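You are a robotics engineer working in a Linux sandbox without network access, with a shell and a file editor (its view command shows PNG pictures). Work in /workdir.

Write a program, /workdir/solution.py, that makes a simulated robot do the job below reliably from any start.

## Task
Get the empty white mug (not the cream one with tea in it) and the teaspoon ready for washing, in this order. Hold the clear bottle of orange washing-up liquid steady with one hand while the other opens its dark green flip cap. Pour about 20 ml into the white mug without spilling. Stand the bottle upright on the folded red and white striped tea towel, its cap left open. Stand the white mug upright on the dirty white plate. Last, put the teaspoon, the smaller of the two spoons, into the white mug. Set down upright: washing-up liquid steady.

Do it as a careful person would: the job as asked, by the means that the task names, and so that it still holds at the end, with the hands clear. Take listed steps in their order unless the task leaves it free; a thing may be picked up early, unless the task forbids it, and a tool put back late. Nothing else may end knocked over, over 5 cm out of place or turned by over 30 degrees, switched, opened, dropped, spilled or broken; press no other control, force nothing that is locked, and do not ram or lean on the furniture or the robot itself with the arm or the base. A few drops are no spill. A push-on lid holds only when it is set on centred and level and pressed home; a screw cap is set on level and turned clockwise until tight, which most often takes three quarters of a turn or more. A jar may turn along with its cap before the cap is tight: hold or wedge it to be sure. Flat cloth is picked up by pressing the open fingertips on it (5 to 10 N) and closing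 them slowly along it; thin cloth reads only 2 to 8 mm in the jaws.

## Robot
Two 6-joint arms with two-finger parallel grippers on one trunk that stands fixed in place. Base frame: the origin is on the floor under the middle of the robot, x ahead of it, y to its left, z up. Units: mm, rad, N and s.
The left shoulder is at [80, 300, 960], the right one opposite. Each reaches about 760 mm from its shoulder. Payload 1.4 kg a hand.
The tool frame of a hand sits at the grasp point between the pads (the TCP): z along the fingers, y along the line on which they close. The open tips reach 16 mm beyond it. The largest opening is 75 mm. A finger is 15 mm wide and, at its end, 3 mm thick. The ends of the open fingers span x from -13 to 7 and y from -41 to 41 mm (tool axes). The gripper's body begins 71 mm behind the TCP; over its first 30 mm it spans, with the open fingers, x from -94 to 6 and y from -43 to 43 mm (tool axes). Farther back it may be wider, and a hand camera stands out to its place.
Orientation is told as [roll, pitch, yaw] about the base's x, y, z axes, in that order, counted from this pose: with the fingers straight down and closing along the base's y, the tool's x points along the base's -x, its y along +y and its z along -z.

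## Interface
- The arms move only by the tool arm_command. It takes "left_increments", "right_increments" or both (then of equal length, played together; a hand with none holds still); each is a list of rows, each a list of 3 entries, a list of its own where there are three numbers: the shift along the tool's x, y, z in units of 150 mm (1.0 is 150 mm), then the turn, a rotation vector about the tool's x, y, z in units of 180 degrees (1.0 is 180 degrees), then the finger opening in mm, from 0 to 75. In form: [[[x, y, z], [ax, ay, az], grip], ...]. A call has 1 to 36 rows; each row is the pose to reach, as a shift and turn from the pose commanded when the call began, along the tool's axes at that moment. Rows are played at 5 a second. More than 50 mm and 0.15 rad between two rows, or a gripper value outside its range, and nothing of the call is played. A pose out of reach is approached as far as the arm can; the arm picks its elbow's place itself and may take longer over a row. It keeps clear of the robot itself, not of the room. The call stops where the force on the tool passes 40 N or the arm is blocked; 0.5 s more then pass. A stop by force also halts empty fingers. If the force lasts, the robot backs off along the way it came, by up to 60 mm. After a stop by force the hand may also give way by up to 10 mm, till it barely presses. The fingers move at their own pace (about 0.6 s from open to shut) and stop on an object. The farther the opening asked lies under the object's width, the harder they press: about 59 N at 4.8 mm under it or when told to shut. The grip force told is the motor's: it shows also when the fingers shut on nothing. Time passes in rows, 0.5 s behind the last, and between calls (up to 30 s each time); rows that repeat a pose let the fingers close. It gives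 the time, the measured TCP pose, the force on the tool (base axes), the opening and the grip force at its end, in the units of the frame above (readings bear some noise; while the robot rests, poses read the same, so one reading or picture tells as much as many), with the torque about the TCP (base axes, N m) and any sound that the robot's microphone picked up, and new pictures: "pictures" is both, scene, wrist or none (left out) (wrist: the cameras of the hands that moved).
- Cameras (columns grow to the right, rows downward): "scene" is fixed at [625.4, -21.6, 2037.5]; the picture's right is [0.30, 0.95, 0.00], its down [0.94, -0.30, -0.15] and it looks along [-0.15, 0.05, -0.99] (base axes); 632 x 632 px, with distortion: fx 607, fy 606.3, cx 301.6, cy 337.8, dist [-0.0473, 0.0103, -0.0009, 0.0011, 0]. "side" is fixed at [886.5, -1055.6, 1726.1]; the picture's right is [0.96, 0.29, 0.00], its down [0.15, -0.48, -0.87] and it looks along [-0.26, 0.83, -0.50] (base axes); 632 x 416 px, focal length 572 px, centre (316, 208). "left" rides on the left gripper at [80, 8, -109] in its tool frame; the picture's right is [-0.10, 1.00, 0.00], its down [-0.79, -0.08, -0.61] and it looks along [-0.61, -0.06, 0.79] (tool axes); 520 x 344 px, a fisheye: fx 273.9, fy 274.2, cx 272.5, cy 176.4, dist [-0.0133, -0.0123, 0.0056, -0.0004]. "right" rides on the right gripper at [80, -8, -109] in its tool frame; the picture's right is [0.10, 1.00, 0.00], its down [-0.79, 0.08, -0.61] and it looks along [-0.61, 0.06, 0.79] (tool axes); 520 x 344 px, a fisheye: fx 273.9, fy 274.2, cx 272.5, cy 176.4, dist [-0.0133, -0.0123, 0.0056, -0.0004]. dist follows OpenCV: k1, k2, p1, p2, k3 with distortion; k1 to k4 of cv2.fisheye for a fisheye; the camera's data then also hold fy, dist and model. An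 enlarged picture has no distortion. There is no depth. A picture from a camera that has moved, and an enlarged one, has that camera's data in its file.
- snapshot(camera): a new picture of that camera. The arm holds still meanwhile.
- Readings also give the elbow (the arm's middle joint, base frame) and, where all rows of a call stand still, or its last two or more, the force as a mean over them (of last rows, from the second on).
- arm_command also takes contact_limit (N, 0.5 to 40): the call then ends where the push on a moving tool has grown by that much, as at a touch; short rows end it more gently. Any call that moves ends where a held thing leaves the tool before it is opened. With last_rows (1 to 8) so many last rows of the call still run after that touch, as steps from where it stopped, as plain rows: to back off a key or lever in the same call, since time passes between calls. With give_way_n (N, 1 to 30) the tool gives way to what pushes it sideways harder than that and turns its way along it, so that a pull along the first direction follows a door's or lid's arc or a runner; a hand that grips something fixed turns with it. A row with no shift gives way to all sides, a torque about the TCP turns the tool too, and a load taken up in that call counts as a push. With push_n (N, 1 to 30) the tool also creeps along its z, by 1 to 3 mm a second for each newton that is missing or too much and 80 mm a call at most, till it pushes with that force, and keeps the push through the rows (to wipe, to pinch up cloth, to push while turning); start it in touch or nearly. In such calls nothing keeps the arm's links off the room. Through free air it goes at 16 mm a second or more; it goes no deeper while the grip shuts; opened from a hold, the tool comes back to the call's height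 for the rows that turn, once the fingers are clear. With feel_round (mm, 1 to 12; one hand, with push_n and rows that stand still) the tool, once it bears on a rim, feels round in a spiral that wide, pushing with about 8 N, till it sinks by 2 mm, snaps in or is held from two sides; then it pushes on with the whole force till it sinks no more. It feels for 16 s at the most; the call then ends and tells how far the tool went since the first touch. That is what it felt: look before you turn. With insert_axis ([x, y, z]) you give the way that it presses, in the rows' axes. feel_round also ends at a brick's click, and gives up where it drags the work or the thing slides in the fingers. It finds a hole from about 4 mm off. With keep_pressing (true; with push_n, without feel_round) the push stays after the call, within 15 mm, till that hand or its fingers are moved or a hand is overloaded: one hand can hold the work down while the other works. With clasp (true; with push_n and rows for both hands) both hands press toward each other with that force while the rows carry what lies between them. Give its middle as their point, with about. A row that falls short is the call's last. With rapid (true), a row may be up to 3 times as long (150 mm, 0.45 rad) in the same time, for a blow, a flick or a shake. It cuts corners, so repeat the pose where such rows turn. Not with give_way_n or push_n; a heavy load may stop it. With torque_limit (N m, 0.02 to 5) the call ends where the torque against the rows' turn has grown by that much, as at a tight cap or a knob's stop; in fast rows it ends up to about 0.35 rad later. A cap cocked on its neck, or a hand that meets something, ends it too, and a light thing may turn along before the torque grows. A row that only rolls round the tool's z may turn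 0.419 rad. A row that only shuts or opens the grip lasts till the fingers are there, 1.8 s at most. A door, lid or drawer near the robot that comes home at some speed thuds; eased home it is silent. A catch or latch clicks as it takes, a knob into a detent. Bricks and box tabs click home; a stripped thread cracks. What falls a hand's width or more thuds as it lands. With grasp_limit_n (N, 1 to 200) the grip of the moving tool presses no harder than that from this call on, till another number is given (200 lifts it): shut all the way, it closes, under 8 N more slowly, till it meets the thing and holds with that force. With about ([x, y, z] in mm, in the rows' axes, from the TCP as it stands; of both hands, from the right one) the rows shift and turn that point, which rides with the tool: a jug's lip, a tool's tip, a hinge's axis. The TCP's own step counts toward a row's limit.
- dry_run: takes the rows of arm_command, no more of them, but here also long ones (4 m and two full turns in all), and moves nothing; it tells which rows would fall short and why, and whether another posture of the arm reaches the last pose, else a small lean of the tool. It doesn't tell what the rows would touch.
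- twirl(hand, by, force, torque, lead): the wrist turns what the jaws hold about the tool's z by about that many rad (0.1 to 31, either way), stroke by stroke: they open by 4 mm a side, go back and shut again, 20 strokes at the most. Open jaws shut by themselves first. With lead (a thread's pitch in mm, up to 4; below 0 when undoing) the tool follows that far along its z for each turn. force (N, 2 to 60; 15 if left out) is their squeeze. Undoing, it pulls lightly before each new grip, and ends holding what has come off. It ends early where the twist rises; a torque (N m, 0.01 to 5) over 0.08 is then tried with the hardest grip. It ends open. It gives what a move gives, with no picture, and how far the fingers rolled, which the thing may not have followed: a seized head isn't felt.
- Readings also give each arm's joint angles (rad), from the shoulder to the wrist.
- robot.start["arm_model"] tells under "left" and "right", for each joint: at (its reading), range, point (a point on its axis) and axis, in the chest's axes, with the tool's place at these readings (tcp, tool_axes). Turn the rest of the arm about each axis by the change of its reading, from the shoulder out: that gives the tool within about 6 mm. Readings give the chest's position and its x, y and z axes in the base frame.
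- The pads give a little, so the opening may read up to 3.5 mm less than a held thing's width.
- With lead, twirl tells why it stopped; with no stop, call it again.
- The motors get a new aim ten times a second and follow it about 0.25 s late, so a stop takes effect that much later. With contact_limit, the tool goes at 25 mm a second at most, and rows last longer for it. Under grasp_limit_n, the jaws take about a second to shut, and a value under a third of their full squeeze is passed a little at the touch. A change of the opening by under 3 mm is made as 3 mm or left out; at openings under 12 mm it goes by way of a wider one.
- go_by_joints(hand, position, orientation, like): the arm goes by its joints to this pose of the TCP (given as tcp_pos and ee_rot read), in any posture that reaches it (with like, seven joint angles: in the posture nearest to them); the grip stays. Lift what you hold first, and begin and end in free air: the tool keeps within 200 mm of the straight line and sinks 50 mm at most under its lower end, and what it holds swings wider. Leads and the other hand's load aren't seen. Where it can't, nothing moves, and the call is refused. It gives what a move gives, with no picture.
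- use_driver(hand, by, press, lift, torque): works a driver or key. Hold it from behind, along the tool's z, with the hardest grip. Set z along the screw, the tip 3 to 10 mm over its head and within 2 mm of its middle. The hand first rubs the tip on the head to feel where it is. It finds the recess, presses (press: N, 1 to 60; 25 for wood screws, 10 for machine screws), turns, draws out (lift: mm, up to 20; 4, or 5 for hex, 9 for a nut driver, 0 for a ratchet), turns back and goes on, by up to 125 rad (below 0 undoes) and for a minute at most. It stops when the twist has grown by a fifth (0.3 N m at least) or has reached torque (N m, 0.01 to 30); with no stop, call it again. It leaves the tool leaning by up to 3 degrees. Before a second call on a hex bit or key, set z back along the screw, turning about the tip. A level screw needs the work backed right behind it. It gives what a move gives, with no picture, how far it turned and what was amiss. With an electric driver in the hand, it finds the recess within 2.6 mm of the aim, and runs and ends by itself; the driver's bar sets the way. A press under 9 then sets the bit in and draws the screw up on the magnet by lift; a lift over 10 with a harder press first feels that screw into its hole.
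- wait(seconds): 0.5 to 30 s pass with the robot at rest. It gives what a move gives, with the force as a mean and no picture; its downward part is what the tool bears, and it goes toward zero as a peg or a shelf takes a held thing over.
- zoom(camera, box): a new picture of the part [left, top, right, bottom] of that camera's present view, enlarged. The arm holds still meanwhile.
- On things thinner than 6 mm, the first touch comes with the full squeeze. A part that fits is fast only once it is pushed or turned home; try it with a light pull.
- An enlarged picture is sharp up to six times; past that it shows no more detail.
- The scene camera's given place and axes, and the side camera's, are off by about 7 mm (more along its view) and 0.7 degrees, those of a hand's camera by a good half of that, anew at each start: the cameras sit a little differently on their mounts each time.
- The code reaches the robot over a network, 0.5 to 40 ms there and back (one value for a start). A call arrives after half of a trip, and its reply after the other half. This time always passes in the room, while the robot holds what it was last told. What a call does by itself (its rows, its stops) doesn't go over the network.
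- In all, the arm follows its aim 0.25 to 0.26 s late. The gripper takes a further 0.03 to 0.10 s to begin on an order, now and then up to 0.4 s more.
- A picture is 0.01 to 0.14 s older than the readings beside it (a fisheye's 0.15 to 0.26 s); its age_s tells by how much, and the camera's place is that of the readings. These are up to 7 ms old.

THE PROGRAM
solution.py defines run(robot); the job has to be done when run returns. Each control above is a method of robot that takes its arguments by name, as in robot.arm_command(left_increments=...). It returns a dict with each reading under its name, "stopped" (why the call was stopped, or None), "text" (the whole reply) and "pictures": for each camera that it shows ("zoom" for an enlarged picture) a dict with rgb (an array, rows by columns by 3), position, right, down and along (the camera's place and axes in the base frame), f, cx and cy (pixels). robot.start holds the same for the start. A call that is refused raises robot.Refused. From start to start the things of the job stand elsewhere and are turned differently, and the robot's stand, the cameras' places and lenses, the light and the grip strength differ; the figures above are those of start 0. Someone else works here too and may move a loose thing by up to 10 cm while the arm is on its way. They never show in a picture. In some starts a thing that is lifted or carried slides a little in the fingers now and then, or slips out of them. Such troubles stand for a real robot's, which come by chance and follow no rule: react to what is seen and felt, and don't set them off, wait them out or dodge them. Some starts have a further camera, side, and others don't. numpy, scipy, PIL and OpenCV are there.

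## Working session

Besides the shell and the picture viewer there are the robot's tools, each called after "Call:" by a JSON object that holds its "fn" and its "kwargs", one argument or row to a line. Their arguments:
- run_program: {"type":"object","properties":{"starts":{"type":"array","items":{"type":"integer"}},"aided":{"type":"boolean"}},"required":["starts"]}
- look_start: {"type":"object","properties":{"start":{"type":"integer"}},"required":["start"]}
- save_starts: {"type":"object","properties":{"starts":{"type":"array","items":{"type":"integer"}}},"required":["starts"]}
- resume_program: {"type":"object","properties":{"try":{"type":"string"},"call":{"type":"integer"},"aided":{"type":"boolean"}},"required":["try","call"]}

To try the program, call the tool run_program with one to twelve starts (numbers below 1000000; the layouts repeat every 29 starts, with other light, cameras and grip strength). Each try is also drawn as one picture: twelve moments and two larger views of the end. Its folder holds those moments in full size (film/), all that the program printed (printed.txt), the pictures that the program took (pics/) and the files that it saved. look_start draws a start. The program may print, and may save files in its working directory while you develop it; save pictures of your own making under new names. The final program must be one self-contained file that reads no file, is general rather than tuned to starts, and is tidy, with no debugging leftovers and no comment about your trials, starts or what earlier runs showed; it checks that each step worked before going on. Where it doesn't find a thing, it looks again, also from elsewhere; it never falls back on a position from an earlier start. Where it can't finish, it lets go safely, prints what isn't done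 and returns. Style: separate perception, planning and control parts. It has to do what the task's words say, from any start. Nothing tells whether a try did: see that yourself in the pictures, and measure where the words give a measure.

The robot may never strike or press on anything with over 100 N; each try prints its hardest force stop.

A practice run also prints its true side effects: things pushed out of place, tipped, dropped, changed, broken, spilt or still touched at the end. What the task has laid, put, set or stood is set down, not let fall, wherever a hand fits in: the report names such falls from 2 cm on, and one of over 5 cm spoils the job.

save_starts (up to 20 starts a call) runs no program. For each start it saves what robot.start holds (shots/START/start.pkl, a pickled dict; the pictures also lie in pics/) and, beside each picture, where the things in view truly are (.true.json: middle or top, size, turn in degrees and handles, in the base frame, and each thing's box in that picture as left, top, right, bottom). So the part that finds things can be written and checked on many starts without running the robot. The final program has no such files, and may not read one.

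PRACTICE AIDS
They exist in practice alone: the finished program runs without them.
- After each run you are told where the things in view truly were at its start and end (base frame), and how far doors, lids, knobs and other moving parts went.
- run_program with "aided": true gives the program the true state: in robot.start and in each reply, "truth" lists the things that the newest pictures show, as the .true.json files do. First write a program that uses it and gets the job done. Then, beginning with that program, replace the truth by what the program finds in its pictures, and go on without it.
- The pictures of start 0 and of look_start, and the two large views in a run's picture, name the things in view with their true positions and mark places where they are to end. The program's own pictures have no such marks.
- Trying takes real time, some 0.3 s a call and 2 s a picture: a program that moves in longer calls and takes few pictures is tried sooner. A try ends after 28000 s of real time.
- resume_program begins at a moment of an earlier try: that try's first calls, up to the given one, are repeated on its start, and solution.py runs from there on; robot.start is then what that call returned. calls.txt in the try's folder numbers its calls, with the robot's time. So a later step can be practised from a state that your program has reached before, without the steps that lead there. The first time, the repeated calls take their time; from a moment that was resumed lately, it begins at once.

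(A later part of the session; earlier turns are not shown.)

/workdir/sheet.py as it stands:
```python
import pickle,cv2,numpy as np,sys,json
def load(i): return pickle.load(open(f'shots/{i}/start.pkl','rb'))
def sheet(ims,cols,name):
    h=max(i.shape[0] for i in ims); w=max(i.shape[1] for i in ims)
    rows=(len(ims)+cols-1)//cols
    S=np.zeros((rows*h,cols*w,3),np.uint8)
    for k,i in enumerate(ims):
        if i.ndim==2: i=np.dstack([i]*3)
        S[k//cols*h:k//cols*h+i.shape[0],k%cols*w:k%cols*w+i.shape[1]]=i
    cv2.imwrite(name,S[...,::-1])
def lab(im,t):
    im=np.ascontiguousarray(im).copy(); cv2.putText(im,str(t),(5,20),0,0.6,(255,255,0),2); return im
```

Call:
{"fn": "run_program", "kwargs": {
  "starts": [20,21,22,23,24,25,26,27,28,103,105,106]
}}

```text
start 20: the program ran to its end; ended at 252 s after 192 calls; force stops 0; side effects: none; picture: runs/056_start20/film.png
truly, at the start (base frame, mm): washing-up liquid bottle middle [509.0, 217.0, 1007.0], turned 164.0 degrees; flip lid middle [509.0, 218.0, 1118.0], turned to -0.0 degrees (shut 0.0, open 150.0); mug middle [482.0, 412.0, 947.0], turned 120.0 degrees; folded tea towel middle [771.0, 70.0, 908.0], turned -3.0 degrees; side plate middle [480.0, -70.0, 910.0], turned -90.0 degrees; teaspoon middle [512.0, -228.0, 907.0], turned 10.0 degrees; cutlery drawer middle [559.0, 200.0, 754.0], slid to 0.0 (shut 0.0, open 400.0); tumbler middle [550.0, -520.0, 946.0], turned -90.0 degrees; food cupboard door middle [374.0, -301.0, 503.0], turned to 0.0 degrees (shut 0.0, open 100.0); utensil drawer middle [558.0, 200.0, 600.0], slid to 0.0 (shut 0.0, open 400.0); mug middle [690.0, -320.0, 947.0], turned -125.0 degrees; spoon middle [705.0, 385.0, 909.0], turned -16.0 degrees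; mug middle [730.0, -160.0, 947.0], turned -70.0 degrees
truly, at the end (base frame, mm): washing-up liquid bottle middle [767.0, 75.0, 1023.0], turned 159.0 degrees; flip lid middle [757.0, 50.0, 1137.0], turned to 140.7 degrees (shut 0.0, open 150.0); mug middle [470.0, -54.0, 954.0], turned 122.0 degrees; folded tea towel middle [772.0, 70.0, 908.0], turned -3.0 degrees; side plate middle [480.0, -70.0, 910.0], turned -90.0 degrees; teaspoon middle [466.0, -50.0, 978.0], turned -37.0 degrees; tumbler middle [550.0, -520.0, 946.0], turned -90.0 degrees; mug middle [690.0, -320.0, 947.0], turned -125.0 degrees
truly, parts that move: flip lid turns from 0 (shut) to 150 (open) degrees: -0 at the start, -0 to 140.7 on the way, 140.7 at the end; cutlery drawer slides from 0 (shut) to 400 (open) mm: 0 at the start, 0 to 0 on the way, 0 at the end; food cupboard door turns from 0 (shut) to 100 (open) degrees: 0 at the start, 0 to 0 on the way, 0 at the end; utensil drawer slides from 0 (shut) to 400 (open) mm: 0 at the start, 0 to 0 on the way, 0 at the end; kettle lid turns from 0 (shut) to 82 (open) degrees: -0 at the start, -0 to -0 on the way, -0 at the end; kettle switch turns from 0 (shut) to 14 (open) degrees: 0 at the start, 0 to 0 on the way, 0 at the end

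start 21: the program ran to its end; ended at 407 s after 307 calls; force stops 0; side effects: none; picture: runs/056_start21/film.png
truly, at the start (base frame, mm): washing-up liquid bottle middle [519.0, 217.0, 1007.0], turned 103.0 degrees; flip lid middle [520.0, 217.0, 1118.0], turned to -0.0 degrees (shut 0.0, open 150.0); mug middle [579.0, 368.0, 947.0], turned 73.0 degrees; folded tea towel middle [787.0, 75.0, 908.0], turned 90.0 degrees; side plate middle [601.0, -149.0, 910.0], turned 94.0 degrees; teaspoon middle [588.0, -361.0, 907.0], turned -115.0 degrees; cutlery drawer middle [659.0, 200.0, 754.0], slid to 0.0 (shut 0.0, open 400.0); tumbler middle [650.0, -520.0, 946.0], turned -90.0 degrees; food cupboard door middle [474.0, -301.0, 503.0], turned to 0.0 degrees (shut 0.0, open 100.0); utensil drawer middle [658.0, 200.0, 600.0], slid to 0.0 (shut 0.0, open 400.0); mug middle [790.0, -320.0, 947.0], turned -125.0 degrees; spoon middle [805.0, 385.0, 909.0], turned -16.0 degrees
truly, at the end (base frame, mm): washing-up liquid bottle middle [770.0, 86.0, 1023.0], turned 164.0 degrees; flip lid middle [762.0, 59.0, 1136.0], turned to 145.2 degrees (shut 0.0, open 150.0); mug middle [602.0, -139.0, 954.0], turned 48.0 degrees; folded tea towel middle [787.0, 75.0, 908.0], turned 90.0 degrees; side plate middle [601.0, -149.0, 910.0], turned 94.0 degrees; teaspoon middle [613.0, -144.0, 978.0], turned -156.0 degrees
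truly, parts that move: flip lid turns from 0 (shut) to 150 (open) degrees: -0 at the start, -0 to 145.2 on the way, 145.2 at the end; cutlery drawer slides from 0 (shut) to 400 (open) mm: 0 at the start, 0 to 0 on the way, 0 at the end; food cupboard door turns from 0 (shut) to 100 (open) degrees: 0 at the start, 0 to 0 on the way, 0 at the end; utensil drawer slides from 0 (shut) to 400 (open) mm: 0 at the start, 0 to 0 on the way, 0 at the end; kettle switch turns from 0 (shut) to 14 (open) degrees: 0 at the start, 0 to 0 on the way, 0 at the end; kettle lid turns from 0 (shut) to 82 (open) degrees: -0 at the start, -0 to -0 on the way, -0 at the end

start 22: the program ran to its end; ended at 298 s after 228 calls; force stops 0; side effects: none; picture: runs/056_start22/film.png
truly, at the start (base frame, mm): washing-up liquid bottle middle [493.0, 80.0, 1007.0], turned 111.0 degrees; flip lid middle [494.0, 80.0, 1118.0], turned to -0.0 degrees (shut 0.0, open 150.0); mug middle [435.0, 295.0, 947.0], turned 109.0 degrees; folded tea towel middle [776.0, -1.0, 908.0], turned -37.0 degrees; side plate middle [478.0, -177.0, 910.0], turned 175.0 degrees; teaspoon middle [583.0, -389.0, 907.0], turned 3.0 degrees; cutlery drawer middle [609.0, 150.0, 754.0], slid to 0.0 (shut 0.0, open 400.0); tumbler middle [600.0, -570.0, 946.0], turned -90.0 degrees; food cupboard door middle [424.0, -351.0, 503.0], turned to 0.0 degrees (shut 0.0, open 100.0); utensil drawer middle [608.0, 150.0, 600.0], slid to 0.0 (shut 0.0, open 400.0); mug middle [740.0, -370.0, 947.0], turned -125.0 degrees
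truly, at the end (base frame, mm): washing-up liquid bottle middle [747.0, 5.0, 1023.0], turned 156.0 degrees; flip lid middle [736.0, -20.0, 1137.0], turned to 141.3 degrees (shut 0.0, open 150.0); mug middle [466.0, -158.0, 954.0], turned 109.0 degrees; folded tea towel middle [777.0, -1.0, 908.0], turned -36.0 degrees; side plate middle [478.0, -177.0, 910.0], turned 175.0 degrees; teaspoon middle [465.0, -199.0, 979.0], turned 74.0 degrees
truly, parts that move: flip lid turns from 0 (shut) to 150 (open) degrees: -0 at the start, -0 to 141.3 on the way, 141.3 at the end; cutlery drawer slides from 0 (shut) to 400 (open) mm: 0 at the start, 0 to 0 on the way, 0 at the end; food cupboard door turns from 0 (shut) to 100 (open) degrees: 0 at the start, 0 to 0 on the way, 0 at the end; utensil drawer slides from 0 (shut) to 400 (open) mm: 0 at the start, 0 to 0 on the way, 0 at the end; kettle lid turns from 0 (shut) to 82 (open) degrees: -0 at the start, -0 to -0 on the way, -0 at the end; kettle switch turns from 0 (shut) to 14 (open) degrees: 0 at the start, 0 to 0 on the way, 0 at the end

start 23: the program ran to its end; ended at 461 s after 343 calls; force stops 0; side effects: none; picture: runs/056_start23/film.png
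truly, at the start (base frame, mm): washing-up liquid bottle middle [588.0, 99.0, 1007.0], turned -61.0 degrees; flip lid middle [587.0, 98.0, 1118.0], turned to -0.0 degrees (shut 0.0, open 150.0); mug middle [554.0, 238.0, 947.0], turned 169.0 degrees; folded tea towel middle [770.0, 2.0, 908.0], turned -27.0 degrees; side plate middle [487.0, -171.0, 910.0], turned -90.0 degrees; teaspoon middle [496.0, -377.0, 907.0], turned 89.0 degrees; cutlery drawer middle [609.0, 150.0, 754.0], slid to 0.0 (shut 0.0, open 400.0); tumbler middle [600.0, -570.0, 946.0], turned -90.0 degrees; food cupboard door middle [424.0, -351.0, 503.0], turned to 0.0 degrees (shut 0.0, open 100.0); utensil drawer middle [608.0, 150.0, 600.0], slid to 0.0 (shut 0.0, open 400.0); mug middle [740.0, -370.0, 947.0], turned -125.0 degrees
truly, at the end (base frame, mm): washing-up liquid bottle middle [748.0, -10.0, 1023.0], turned -153.0 degrees; flip lid middle [761.0, -35.0, 1135.0], turned to 150.0 degrees (shut 0.0, open 150.0); mug middle [462.0, -161.0, 954.0], turned 157.0 degrees; folded tea towel middle [773.0, 3.0, 908.0], turned -27.0 degrees; side plate middle [487.0, -171.0, 910.0], turned -90.0 degrees; teaspoon middle [501.0, -169.0, 978.0], turned -168.0 degrees
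truly, parts that move: flip lid turns from 0 (shut) to 150 (open) degrees: -0 at the start, -0 to 150 on the way, 150 at the end; cutlery drawer slides from 0 (shut) to 400 (open) mm: 0 at the start, 0 to 0 on the way, 0 at the end; food cupboard door turns from 0 (shut) to 100 (open) degrees: 0 at the start, 0 to 0 on the way, 0 at the end; utensil drawer slides from 0 (shut) to 400 (open) mm: 0 at the start, 0 to 0 on the way, 0 at the end; kettle lid turns from 0 (shut) to 82 (open) degrees: -0 at the start, -0 to -0 on the way, -0 at the end; kettle switch turns from 0 (shut) to 14 (open) degrees: 0 at the start, 0 to 0 on the way, 0 at the end
Looking again, as the spoon has slipped.
Looking again, as the spoon has slipped.

start 24: the program ran to its end; ended at 255 s after 192 calls; force stops 0; side effects: none; picture: runs/056_start24/film.png
truly, at the start (base frame, mm): washing-up liquid bottle middle [477.0, 102.0, 1007.0], turned 153.0 degrees; flip lid middle [478.0, 103.0, 1118.0], turned to -0.0 degrees (shut 0.0, open 150.0); mug middle [513.0, 278.0, 947.0], turned 129.0 degrees; folded tea towel middle [748.0, -42.0, 908.0], turned -157.0 degrees; side plate middle [519.0, -180.0, 910.0], turned 96.0 degrees; teaspoon middle [520.0, -357.0, 907.0], turned -23.0 degrees; cutlery drawer middle [559.0, 100.0, 754.0], slid to 0.0 (shut 0.0, open 400.0); food cupboard door middle [374.0, -401.0, 503.0], turned to 0.0 degrees (shut 0.0, open 100.0); tumbler middle [550.0, -620.0, 946.0], turned -90.0 degrees; mug middle [690.0, -420.0, 947.0], turned -125.0 degrees; mug middle [730.0, -260.0, 947.0], turned -70.0 degrees; utensil drawer middle [558.0, 100.0, 600.0], slid to 0.0 (shut 0.0, open 400.0); spoon middle [705.0, 285.0, 909.0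], turned -16.0 degrees; fork middle [725.0, 375.0, 911.0], turned 18.0 degrees
truly, at the end (base frame, mm): washing-up liquid bottle middle [728.0, -34.0, 1023.0], turned 153.0 degrees; flip lid middle [716.0, -58.0, 1138.0], turned to 139.1 degrees (shut 0.0, open 150.0); mug middle [502.0, -163.0, 954.0], turned 120.0 degrees; folded tea towel middle [751.0, -44.0, 908.0], turned -156.0 degrees; side plate middle [519.0, -180.0, 910.0], turned 96.0 degrees; teaspoon middle [531.0, -194.0, 979.0], turned 149.0 degrees; mug middle [690.0, -420.0, 947.0], turned -125.0 degrees
truly, parts that move: flip lid turns from 0 (shut) to 150 (open) degrees: -0 at the start, -0 to 139.1 on the way, 139.1 at the end; cutlery drawer slides from 0 (shut) to 400 (open) mm: 0 at the start, 0 to 0 on the way, 0 at the end; food cupboard door turns from 0 (shut) to 100 (open) degrees: 0 at the start, 0 to 0 on the way, 0 at the end; utensil drawer slides from 0 (shut) to 400 (open) mm: 0 at the start, 0 to 0 on the way, 0 at the end; kettle switch turns from 0 (shut) to 14 (open) degrees: 0 at the start, 0 to 0 on the way, 0 at the end; kettle lid turns from 0 (shut) to 82 (open) degrees: -0 at the start, -0 to -0 on the way, -0 at the end

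start 25: the program ran to its end; ended at 321 s after 236 calls; force stops 0; side effects: none; picture: runs/056_start25/film.png
truly, at the start (base frame, mm): washing-up liquid bottle middle [440.0, 145.0, 1007.0], turned -80.0 degrees; flip lid middle [439.0, 145.0, 1118.0], turned to -0.0 degrees (shut 0.0, open 150.0); mug middle [512.0, 340.0, 947.0], turned 100.0 degrees; folded tea towel middle [720.0, 20.0, 908.0], turned -90.0 degrees; side plate middle [485.0, -71.0, 910.0], turned -178.0 degrees; teaspoon middle [453.0, -300.0, 907.0], turned -93.0 degrees; cutlery drawer middle [609.0, 150.0, 754.0], slid to 0.0 (shut 0.0, open 400.0); tumbler middle [600.0, -570.0, 946.0], turned -90.0 degrees; food cupboard door middle [424.0, -351.0, 503.0], turned to 0.0 degrees (shut 0.0, open 100.0); utensil drawer middle [608.0, 150.0, 600.0], slid to 0.0 (shut 0.0, open 400.0); mug middle [740.0, -370.0, 947.0], turned -125.0 degrees
truly, at the end (base frame, mm): washing-up liquid bottle middle [711.0, 21.0, 1023.0], turned 151.0 degrees; flip lid middle [698.0, -4.0, 1135.0], turned to 150.0 degrees (shut 0.0, open 150.0); mug middle [472.0, -57.0, 954.0], turned 99.0 degrees; folded tea towel middle [720.0, 20.0, 908.0], turned -90.0 degrees; side plate middle [485.0, -71.0, 910.0], turned -178.0 degrees; teaspoon middle [497.0, -75.0, 978.0], turned -176.0 degrees
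truly, parts that move: flip lid turns from 0 (shut) to 150 (open) degrees: -0 at the start, -0 to 150 on the way, 150 at the end; cutlery drawer slides from 0 (shut) to 400 (open) mm: 0 at the start, 0 to 0 on the way, 0 at the end; food cupboard door turns from 0 (shut) to 100 (open) degrees: 0 at the start, 0 to 0 on the way, 0 at the end; utensil drawer slides from 0 (shut) to 400 (open) mm: 0 at the start, 0 to 0 on the way, 0 at the end; kettle lid turns from 0 (shut) to 82 (open) degrees: -0 at the start, -0 to -0 on the way, -0 at the end; kettle switch turns from 0 (shut) to 14 (open) degrees: 0 at the start, 0 to 0 on the way, 0 at the end

start 26: the program ran to its end; ended at 991 s after 844 calls; force stops 0; side effects: none; picture: runs/056_start26/film.png
truly, at the start (base frame, mm): washing-up liquid bottle middle [536.0, 84.0, 1007.0], turned 113.0 degrees; flip lid middle [537.0, 84.0, 1118.0], turned to -0.0 degrees (shut 0.0, open 150.0); mug middle [408.0, 258.0, 947.0], turned -147.0 degrees; folded tea towel middle [697.0, -6.0, 908.0], turned 158.0 degrees; side plate middle [448.0, -124.0, 910.0], turned -68.0 degrees; teaspoon middle [497.0, -314.0, 907.0], turned 150.0 degrees; cutlery drawer middle [559.0, 150.0, 754.0], slid to 0.0 (shut 0.0, open 400.0); tumbler middle [550.0, -570.0, 946.0], turned -90.0 degrees; food cupboard door middle [374.0, -351.0, 503.0], turned to 0.0 degrees (shut 0.0, open 100.0); mug middle [690.0, -370.0, 947.0], turned -125.0 degrees; mug middle [730.0, -210.0, 947.0], turned -70.0 degrees; spoon middle [705.0, 335.0, 909.0], turned -16.0 degrees; utensil drawer middle [558.0, 150.0, 600.0], slid to 0.0 (shut 0.0, open 400.0)
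truly, at the end (base frame, mm): washing-up liquid bottle middle [693.0, -22.0, 1023.0], turned -129.0 degrees; flip lid middle [714.0, -39.0, 1135.0], turned to 150.0 degrees (shut 0.0, open 150.0); mug middle [426.0, -128.0, 954.0], turned -150.0 degrees; folded tea towel middle [698.0, -5.0, 908.0], turned 158.0 degrees; side plate middle [448.0, -124.0, 910.0], turned -68.0 degrees; teaspoon middle [428.0, -350.0, 907.0], turned 171.0 degrees; tumbler middle [550.0, -570.0, 946.0], turned -90.0 degrees
truly, parts that move: flip lid turns from 0 (shut) to 150 (open) degrees: -0 at the start, -0 to 150 on the way, 150 at the end; cutlery drawer slides from 0 (shut) to 400 (open) mm: 0 at the start, 0 to 0 on the way, 0 at the end; food cupboard door turns from 0 (shut) to 100 (open) degrees: 0 at the start, 0 to 0 on the way, 0 at the end; utensil drawer slides from 0 (shut) to 400 (open) mm: 0 at the start, 0 to 0 on the way, 0 at the end; kettle lid turns from 0 (shut) to 82 (open) degrees: -0 at the start, -0 to -0 on the way, -0 at the end; kettle switch turns from 0 (shut) to 14 (open) degrees: 0 at the start, 0 to 0 on the way, 0 at the end
Looking again, as the right hand does not see the spoon where it was.
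Looking again, as the spoon has slipped.
Looking again, as the spoon has slipped.
Looking again, as no hand can take the spoon where it is.
Looking again, as no hand can take the spoon where it is.
Looking again, as no hand can take the spoon where it is.
Looking again, as no hand can take the spoon where it is.
Looking again, as no hand can take the spoon where it is.
Looking again, as no hand can take the spoon where it is.
Looking again, as no hand can take the spoon where it is.
Looking again, as no hand can take the spoon where it is.
Looking again, as no hand can take the spoon where it is.
Not done: put the teaspoon into the mug

start 27: the program ran to its end; ended at 246 s after 188 calls; force stops 0; side effects: none; picture: runs/056_start27/film.png
truly, at the start (base frame, mm): washing-up liquid bottle middle [440.0, 129.0, 1007.0], turned -97.0 degrees; flip lid middle [439.0, 129.0, 1118.0], turned to -0.0 degrees (shut 0.0, open 150.0); mug middle [522.0, 305.0, 947.0], turned -16.0 degrees; folded tea towel middle [721.0, 59.0, 908.0], turned -112.0 degrees; side plate middle [480.0, -70.0, 910.0], turned -90.0 degrees; teaspoon middle [421.0, -272.0, 907.0], turned 60.0 degrees; cutlery drawer middle [559.0, 200.0, 754.0], slid to 0.0 (shut 0.0, open 400.0); tumbler middle [550.0, -520.0, 946.0], turned -90.0 degrees; food cupboard door middle [374.0, -301.0, 503.0], turned to 0.0 degrees (shut 0.0, open 100.0); utensil drawer middle [558.0, 200.0, 600.0], slid to 0.0 (shut 0.0, open 400.0); mug middle [690.0, -320.0, 947.0], turned -125.0 degrees; spoon middle [705.0, 385.0, 909.0], turned -16.0 degrees; mug middle [730.0, -160.0, 947.0], turned -70.0 degrees
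truly, at the end (base frame, mm): washing-up liquid bottle middle [706.0, 62.0, 1023.0], turned -148.0 degrees; flip lid middle [720.0, 38.0, 1135.0], turned to 150.0 degrees (shut 0.0, open 150.0); mug middle [493.0, -75.0, 954.0], turned -28.0 degrees; folded tea towel middle [722.0, 60.0, 908.0], turned -112.0 degrees; side plate middle [480.0, -70.0, 910.0], turned -90.0 degrees; teaspoon middle [501.0, -68.0, 978.0], turned -172.0 degrees; tumbler middle [550.0, -520.0, 946.0], turned -90.0 degrees; mug middle [690.0, -320.0, 947.0], turned -125.0 degrees
truly, parts that move: flip lid turns from 0 (shut) to 150 (open) degrees: -0 at the start, -0 to 150 on the way, 150 at the end; cutlery drawer slides from 0 (shut) to 400 (open) mm: 0 at the start, 0 to 0 on the way, 0 at the end; food cupboard door turns from 0 (shut) to 100 (open) degrees: 0 at the start, 0 to 0 on the way, 0 at the end; utensil drawer slides from 0 (shut) to 400 (open) mm: 0 at the start, 0 to 0 on the way, 0 at the end; kettle lid turns from 0 (shut) to 82 (open) degrees: -0 at the start, -0 to -0 on the way, -0 at the end; kettle switch turns from 0 (shut) to 14 (open) degrees: 0 at the start, 0 to 0 on the way, 0 at the end

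start 28: the program ran to its end; ended at 454 s after 352 calls; force stops 0; side effects: none; picture: runs/056_start28/film.png
truly, at the start (base frame, mm): washing-up liquid bottle middle [444.0, 179.0, 1007.0], turned 83.0 degrees; flip lid middle [445.0, 179.0, 1118.0], turned to -0.0 degrees (shut 0.0, open 150.0); mug middle [498.0, 360.0, 947.0], turned 118.0 degrees; folded tea towel middle [708.0, 32.0, 908.0], turned -176.0 degrees; side plate middle [468.0, -125.0, 910.0], turned 178.0 degrees; teaspoon middle [546.0, -293.0, 907.0], turned -7.0 degrees; cutlery drawer middle [609.0, 200.0, 754.0], slid to 0.0 (shut 0.0, open 400.0); tumbler middle [600.0, -520.0, 946.0], turned -90.0 degrees; food cupboard door middle [424.0, -301.0, 503.0], turned to 0.0 degrees (shut 0.0, open 100.0); utensil drawer middle [608.0, 200.0, 600.0], slid to 0.0 (shut 0.0, open 400.0); mug middle [740.0, -320.0, 947.0], turned -125.0 degrees
truly, at the end (base frame, mm): washing-up liquid bottle middle [718.0, 36.0, 1023.0], turned 160.0 degrees; flip lid middle [708.0, 9.0, 1136.0], turned to 146.3 degrees (shut 0.0, open 150.0); mug middle [460.0, -109.0, 954.0], turned 112.0 degrees; folded tea towel middle [710.0, 31.0, 908.0], turned -176.0 degrees; side plate middle [468.0, -125.0, 910.0], turned 178.0 degrees; teaspoon middle [481.0, -101.0, 981.0], turned -151.0 degrees; tumbler middle [600.0, -520.0, 946.0], turned -90.0 degrees
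truly, parts that move: flip lid turns from 0 (shut) to 150 (open) degrees: -0 at the start, -0 to 146.3 on the way, 146.3 at the end; cutlery drawer slides from 0 (shut) to 400 (open) mm: 0 at the start, 0 to 0 on the way, 0 at the end; food cupboard door turns from 0 (shut) to 100 (open) degrees: 0 at the start, 0 to 0 on the way, 0 at the end; utensil drawer slides from 0 (shut) to 400 (open) mm: 0 at the start, 0 to 0 on the way, 0 at the end; kettle switch turns from 0 (shut) to 14 (open) degrees: 0 at the start, 0 to 0 on the way, 0 at the end; kettle lid turns from 0 (shut) to 82 (open) degrees: -0 at the start, -0 to -0 on the way, -0 at the end
Looking again, as the spoon has slipped.
Looking again, as no hand can take the spoon where it is.

start 103: the program ran to its end; ended at 500 s after 377 calls; force stops 0; side effects: none; picture: runs/056_start103/film.png
truly, at the start (base frame, mm): washing-up liquid bottle middle [453.0, 53.0, 1007.0], turned -107.0 degrees; flip lid middle [452.0, 53.0, 1118.0], turned to -0.0 degrees (shut 0.0, open 150.0); mug middle [495.0, 346.0, 947.0], turned 25.0 degrees; folded tea towel middle [753.0, -2.0, 908.0], turned -33.0 degrees; side plate middle [530.0, -120.0, 910.0], turned -90.0 degrees; teaspoon middle [598.0, -341.0, 907.0], turned 68.0 degrees; cutlery drawer middle [609.0, 150.0, 754.0], slid to 0.0 (shut 0.0, open 400.0); tumbler middle [600.0, -570.0, 946.0], turned -90.0 degrees; food cupboard door middle [424.0, -351.0, 503.0], turned to 0.0 degrees (shut 0.0, open 100.0); utensil drawer middle [608.0, 150.0, 600.0], slid to 0.0 (shut 0.0, open 400.0); mug middle [740.0, -370.0, 947.0], turned -125.0 degrees
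truly, at the end (base frame, mm): washing-up liquid bottle middle [736.0, -3.0, 1023.0], turned -157.0 degrees; flip lid middle [747.0, -29.0, 1135.0], turned to 150.0 degrees (shut 0.0, open 150.0); mug middle [548.0, -108.0, 954.0], turned 22.0 degrees; folded tea towel middle [755.0, -1.0, 908.0], turned -33.0 degrees; side plate middle [530.0, -120.0, 910.0], turned -90.0 degrees; teaspoon middle [545.0, -98.0, 978.0], turned -112.0 degrees
truly, parts that move: flip lid turns from 0 (shut) to 150 (open) degrees: -0 at the start, -0 to 150 on the way, 150 at the end; cutlery drawer slides from 0 (shut) to 400 (open) mm: 0 at the start, 0 to 0 on the way, 0 at the end; food cupboard door turns from 0 (shut) to 100 (open) degrees: 0 at the start, 0 to 0 on the way, 0 at the end; utensil drawer slides from 0 (shut) to 400 (open) mm: 0 at the start, 0 to 0 on the way, 0 at the end; kettle lid turns from 0 (shut) to 82 (open) degrees: -0 at the start, -0 to -0 on the way, -0 at the end; kettle switch turns from 0 (shut) to 14 (open) degrees: 0 at the start, 0 to 0 on the way, 0 at the end
Looking again, as the bottle's cap is not where it should be.
Looking again, as the bottle has slipped.

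start 105: the program ran to its end; ended at 263 s after 193 calls; force stops 0; side effects: none; picture: runs/056_start105/film.png
truly, at the start (base frame, mm): washing-up liquid bottle middle [528.0, -388.0, 1007.0], turned -11.0 degrees; flip lid middle [528.0, -389.0, 1118.0], turned to -0.0 degrees (shut 0.0, open 150.0); mug middle [689.0, -148.0, 947.0], turned 85.0 degrees; folded tea towel middle [585.0, -614.0, 908.0], turned -51.0 degrees; side plate middle [269.0, -577.0, 910.0], turned 140.0 degrees; teaspoon middle [119.0, -643.0, 907.0], turned -54.0 degrees; cutlery drawer middle [572.0, -360.0, 754.0], slid to 0.0 (shut 0.0, open 400.0); utensil drawer middle [572.0, -359.0, 600.0], slid to 0.0 (shut 0.0, open 400.0)
truly, at the end (base frame, mm): washing-up liquid bottle middle [585.0, -613.0, 1023.0], turned 11.0 degrees; flip lid middle [579.0, -585.0, 1135.0], turned to 150.0 degrees (shut 0.0, open 150.0); mug middle [268.0, -563.0, 954.0], turned 85.0 degrees; folded tea towel middle [586.0, -615.0, 908.0], turned -51.0 degrees; side plate middle [269.0, -577.0, 910.0], turned 140.0 degrees; teaspoon middle [264.0, -608.0, 979.0], turned 64.0 degrees
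truly, parts that move: flip lid turns from 0 (shut) to 150 (open) degrees: -0 at the start, -0 to 150 on the way, 150 at the end; cutlery drawer slides from 0 (shut) to 400 (open) mm: 0 at the start, 0 to 0 on the way, 0 at the end; utensil drawer slides from 0 (shut) to 400 (open) mm: 0 at the start, 0 to 0 on the way, 0 at the end; kettle switch turns from 0 (shut) to 14 (open) degrees: 0 at the start, 0 to 0 on the way, 0 at the end; kettle lid turns from 0 (shut) to 82 (open) degrees: -0 at the start, -0 to -0 on the way, -0 at the end; food cupboard door turns from 0 (shut) to 100 (open) degrees: 0 at the start, 0 to 0 on the way, 0 at the end

start 106: the program ran to its end; ended at 534 s after 407 calls; force stops 0; side effects: spilled 12 ml or g; something was spilt; picture: runs/056_start106/film.png
truly, at the start (base frame, mm): washing-up liquid bottle middle [560.0, 196.0, 1007.0], turned 38.0 degrees; flip lid middle [561.0, 195.0, 1118.0], turned to -0.0 degrees (shut 0.0, open 150.0); mug middle [503.0, 405.0, 947.0], turned 166.0 degrees; folded tea towel middle [764.0, 24.0, 908.0], turned -99.0 degrees; side plate middle [497.0, -120.0, 910.0], turned -119.0 degrees; teaspoon middle [549.0, -367.0, 907.0], turned -84.0 degrees; cutlery drawer middle [609.0, 150.0, 754.0], slid to 0.0 (shut 0.0, open 400.0); tumbler middle [600.0, -570.0, 946.0], turned -90.0 degrees; food cupboard door middle [424.0, -351.0, 503.0], turned to 0.0 degrees (shut 0.0, open 100.0); utensil drawer middle [608.0, 150.0, 600.0], slid to 0.0 (shut 0.0, open 400.0); mug middle [740.0, -370.0, 947.0], turned -125.0 degrees
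truly, at the end (base frame, mm): washing-up liquid bottle middle [742.0, 47.0, 1023.0], turned 161.0 degrees; flip lid middle [733.0, 20.0, 1135.0], turned to 149.5 degrees (shut 0.0, open 150.0); mug middle [482.0, -116.0, 954.0], turned 176.0 degrees; folded tea towel middle [764.0, 24.0, 908.0], turned -99.0 degrees; side plate middle [497.0, -120.0, 910.0], turned -119.0 degrees; teaspoon middle [523.0, -120.0, 977.0], turned -160.0 degrees
truly, parts that move: flip lid turns from 0 (shut) to 150 (open) degrees: -0 at the start, -0 to 149.5 on the way, 149.5 at the end; cutlery drawer slides from 0 (shut) to 400 (open) mm: 0 at the start, 0 to 0 on the way, 0 at the end; food cupboard door turns from 0 (shut) to 100 (open) degrees: 0 at the start, 0 to 0 on the way, 0 at the end; utensil drawer slides from 0 (shut) to 400 (open) mm: 0 at the start, 0 to 0 on the way, 0 at the end; kettle lid turns from 0 (shut) to 82 (open) degrees: -0 at the start, -0 to -0 on the way, -0 at the end; kettle switch turns from 0 (shut) to 14 (open) degrees: 0 at the start, 0 to 0 on the way, 0 at the end
Looking again, as the bottle has been taken too often.
```

View /workdir/runs/056_start106/film.png

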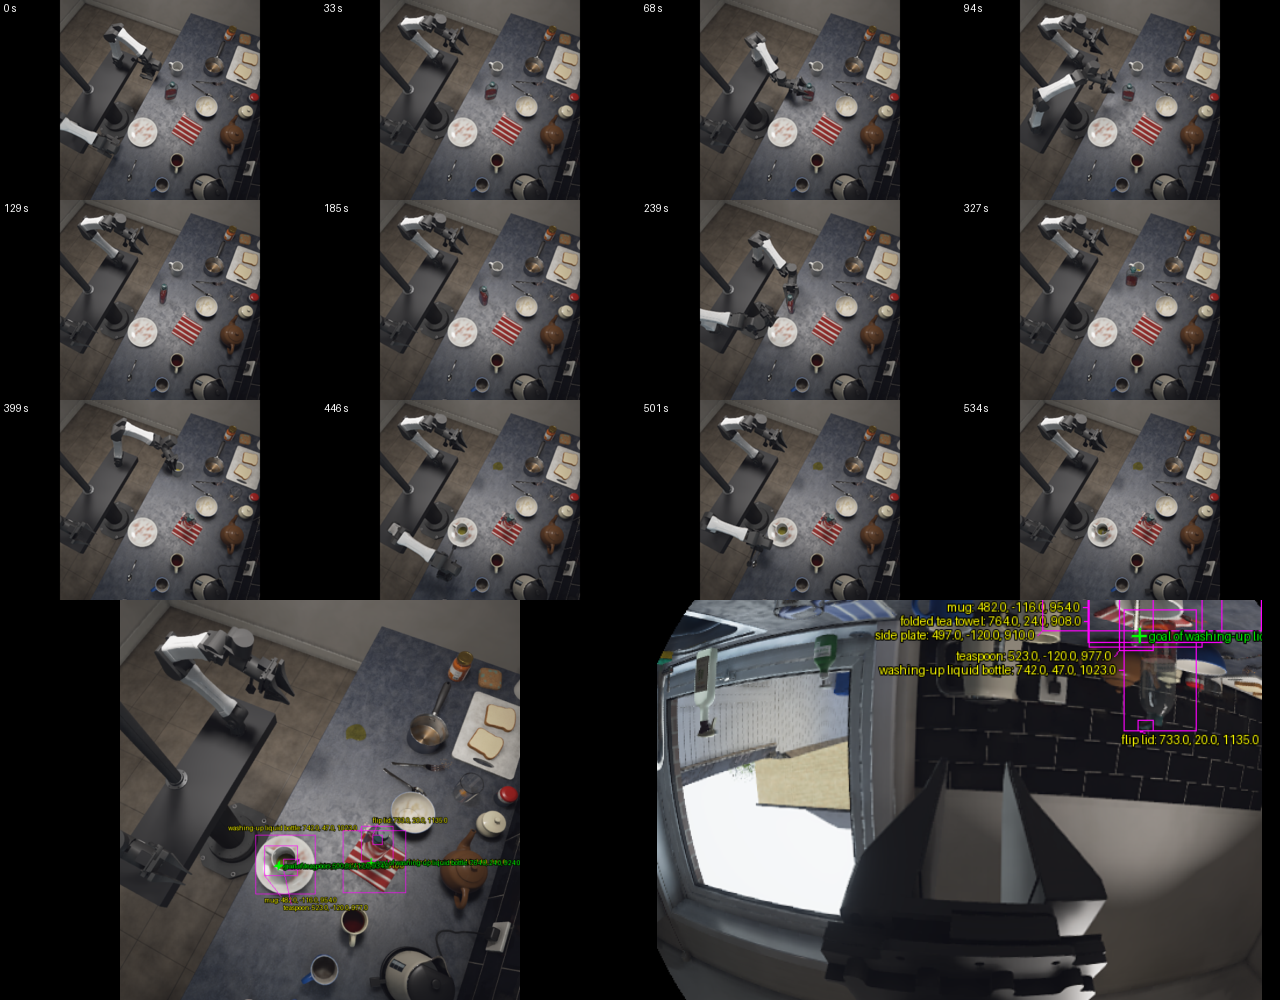

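```bash
cd /workdir; ls runs/056_start106 runs/056_start106/pics | grep png | tr '\n' ' '; head -c 1500 runs/056_start106/calls.txt
```

```text
film.png 000_left.png 000_right.png 000_scene.png 000_side.png 006_scene.png 007_zoom.png 008_zoom.png 009_zoom.png 010_zoom.png 015_left.png 020_right.png 026_left.png 030_left.png 036_left.png 062_scene.png 063_zoom.png 064_zoom.png 065_zoom.png 066_zoom.png 073_right.png 076_right.png 081_right.png 112_scene.png 113_zoom.png 114_zoom.png 115_zoom.png 116_zoom.png 121_right.png 126_zoom.png 133_zoom.png 161_scene.png 162_zoom.png 163_zoom.png 164_zoom.png 165_zoom.png 166_scene.png 167_zoom.png 168_zoom.png 169_zoom.png 170_zoom.png 173_left.png 178_right.png 184_left.png 187_left.png 191_left.png 213_right.png 216_zoom.png 223_zoom.png 235_zoom.png 248_scene.png 258_zoom.png 268_zoom.png 285_scene.png 286_zoom.png 287_zoom.png 288_zoom.png 289_zoom.png 290_zoom.png 291_zoom.png 295_left.png 298_left.png 304_left.png 320_scene.png 330_scene.png 331_zoom.png 332_zoom.png 333_zoom.png 334_zoom.png 338_left.png 341_left.png 359_scene.png 369_scene.png 370_zoom.png 371_zoom.png 372_zoom.png 373_zoom.png 374_zoom.png 375_zoom.png 379_right.png 382_right.png 407_scene.png 408_zoom.png 409_zoom.png 410_zoom.png 411_zoom.png 412_zoom.png 413_zoom.png 414_zoom.png 415_zoom.png 416_zoom.png 417_zoom.png 421_right.png 424_right.png 438_scene.png 443_scene.png 444_zoom.png 445_zoom.png 446_zoom.png 447_zoom.png 1 2.0 s arm_command
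2 4.7 s arm_command
3 6.4 s arm_command
4 9.2 s arm_command
5 9.2 s snapshot
6 10.3 s zoom
7 13.4 s zoom
8 13.5 s zoom
9 17.1 s zoom
10 21.5 s arm_command
11 22.5 s wait
12 22.5 s snapshot
13 24.7 s arm_command
14 27.3 s arm_command
15 28.3 s wait
16 28.3 s snapshot
17 30.9 s arm_command
18 33.4 s arm_command
19 35.8 s arm_command
20 36.8 s wait
21 36.8 s snapshot
22 38.9 s arm_command
23 39.9 s wait
24 39.9 s snapshot
25 42.8 s arm_command
26 45.5 s arm_command
27 47.5 s arm_command
28 48.5 s wait
29 48.5 s snapshot
30 51.4 s arm_command
31 52.7 s arm_command
32 57.7 s go_by_joints
33 58.4 s go_by_joints
34 59.1 s go_by_joints
35 59.9 s go_by_joints
36 60.6 s go_by_joints
37 61.4 s go_by_joints
38 62.2 s go_by_joints
39 63.0 s go_by_joints
40 63.7 s go_by_joints
41 64.5 s go_by_joints
42 65.2 s go_by_joints
43 65.9 s go_by_joints
44 66.6 s go_by_joints
45 67.3 s go_by_joints
46 68.1 s arm_command
47 69.4 s arm_command
48 71.6 s arm_command
49 74.7 s arm_command
50 74.8 s snapshot
51 75.7 s zoom
52 78.3 s zoom
53 78.4 s zoom
54 78.5 s zoom
55 87.9 s arm_command
56 91.8 s arm_command
57 92.6 s go_by_joints
58 93.6 s wait
59 93.6 s snapshot
60 96.7 s arm_command
61 97.8 s wait
62 97.8 s snapshot
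63 99.1 s arm_command
64 101.0 s arm_command
65 102.0 s wait
66 102.0 s snapshot
67 103.5 s arm_command
68 104.3 s go_by_joints
69 105.0 s go_by_joints
70 105.8 s go_by_joints
71 106.5 s go_by_joints
72 107.2 s go_by_joints
73 108.2 s go_by_joints
74 109.1 s go_by_jo
```

```bash
cd /workdir && export PYTHONPATH=$PYTHONPATH:.:dev && cat > dev/pics.py <<'E'
import sys,cv2,glob,numpy as np
from sheet import *
run=sys.argv[1]; size=int(sys.argv[2]); ims=[]
for n in sys.argv[3:]:
    for f in sorted(glob.glob('runs/%s/pics/%03d_*.png'%(run,int(n)))):
        im=cv2.imread(f)[...,::-1]; k=size/max(im.shape[:2]); im=cv2.resize(im,None,fx=k,fy=k,interpolation=cv2.INTER_AREA if k<1 else cv2.INTER_CUBIC)
        pad=np.zeros((size,size,3),np.uint8); pad[:im.shape[0],:im.shape[1]]=im[:size,:size]
        ims.append(lab(pad,f.split('/')[-1]))
sheet(ims,1500//size,'view/a.png')
E
python dev/pics.py 056_start106 500 285 287 295 298 304 320 330 331 332; grep -nE "zoom|snapshot" runs/056_start106/calls.txt | awk '$2>255 && $2<400' | cut -d: -f2 | tr '\n' ';'
```

```text
204 282.9 s zoom;216 292.6 s snapshot;226 299.5 s zoom;235 311.3 s zoom;251 327.1 s snapshot;252 328.1 s zoom;253 330.7 s zoom;254 333.4 s zoom;255 333.9 s zoom;256 334.0 s zoom;257 334.0 s zoom;261 340.2 s snapshot;264 343.8 s snapshot;269 352.4 s snapshot;284 366.7 s snapshot;294 378.8 s snapshot;295 379.8 s zoom;296 382.6 s zoom;297 385.3 s zoom;298 385.4 s zoom;302 392.7 s snapshot;305 396.0 s snapshot;
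```

View /workdir/view/a.png

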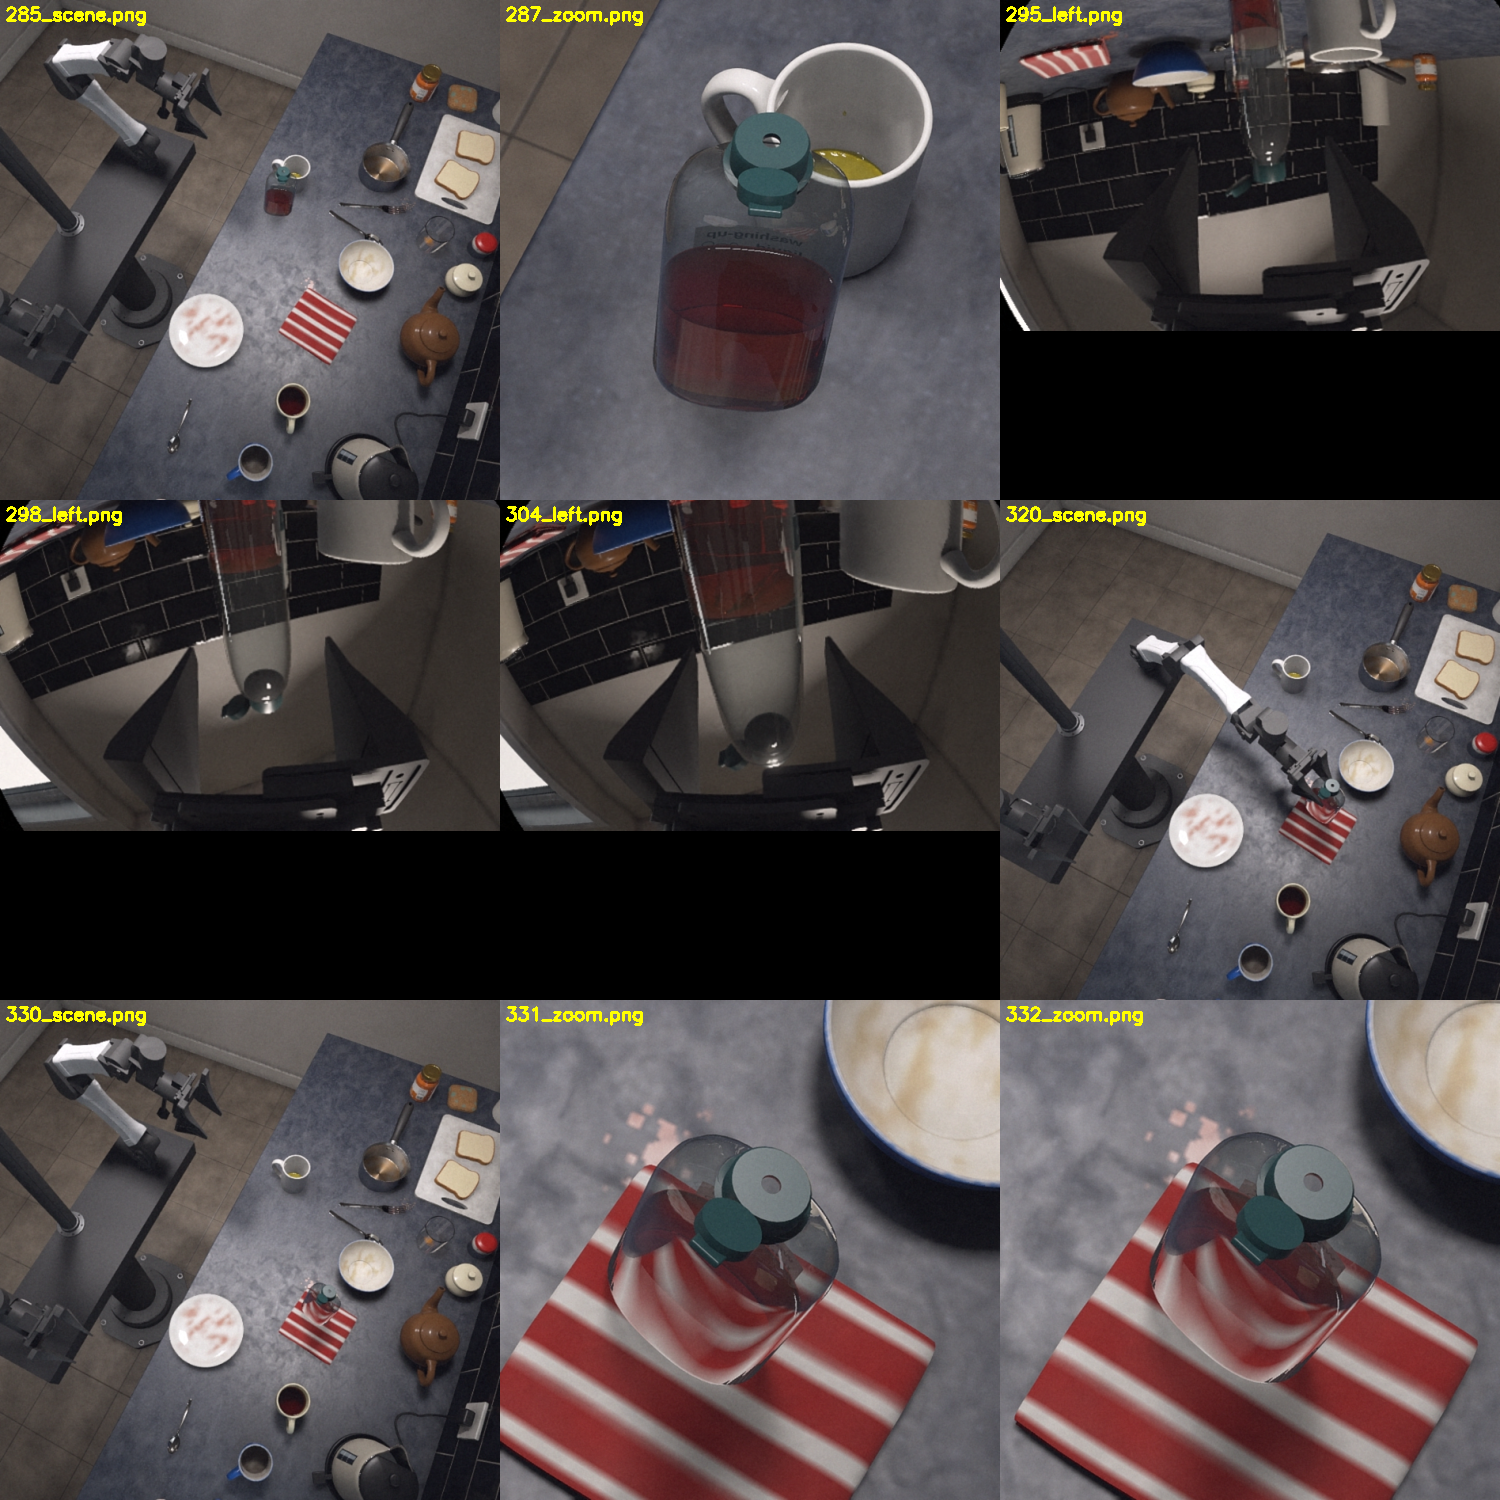

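```bash
cd /workdir && export PYTHONPATH=$PYTHONPATH:.:dev && python dev/pics.py 056_start106 500 169 235 248 258 268 289 187 191 369; sed -n 214,238p runs/056_start106/calls.txt | tr '\n' ';'
```

```text
214 291.8 s go_by_joints;215 292.6 s go_by_joints;216 292.6 s snapshot;217 293.4 s go_by_joints;218 294.2 s go_by_joints;219 294.9 s go_by_joints;220 295.7 s go_by_joints;221 296.4 s go_by_joints;222 297.2 s go_by_joints;223 298.0 s go_by_joints;224 298.7 s go_by_joints;225 299.5 s go_by_joints;226 299.5 s zoom;227 300.4 s go_by_joints;228 301.1 s go_by_joints;229 301.9 s go_by_joints;230 302.6 s go_by_joints;231 303.3 s go_by_joints;232 304.1 s go_by_joints;233 310.6 s arm_command;234 311.3 s go_by_joints;235 311.3 s zoom;236 312.7 s go_by_joints;237 313.5 s go_by_joints;238 314.2 s go_by_joints;
```

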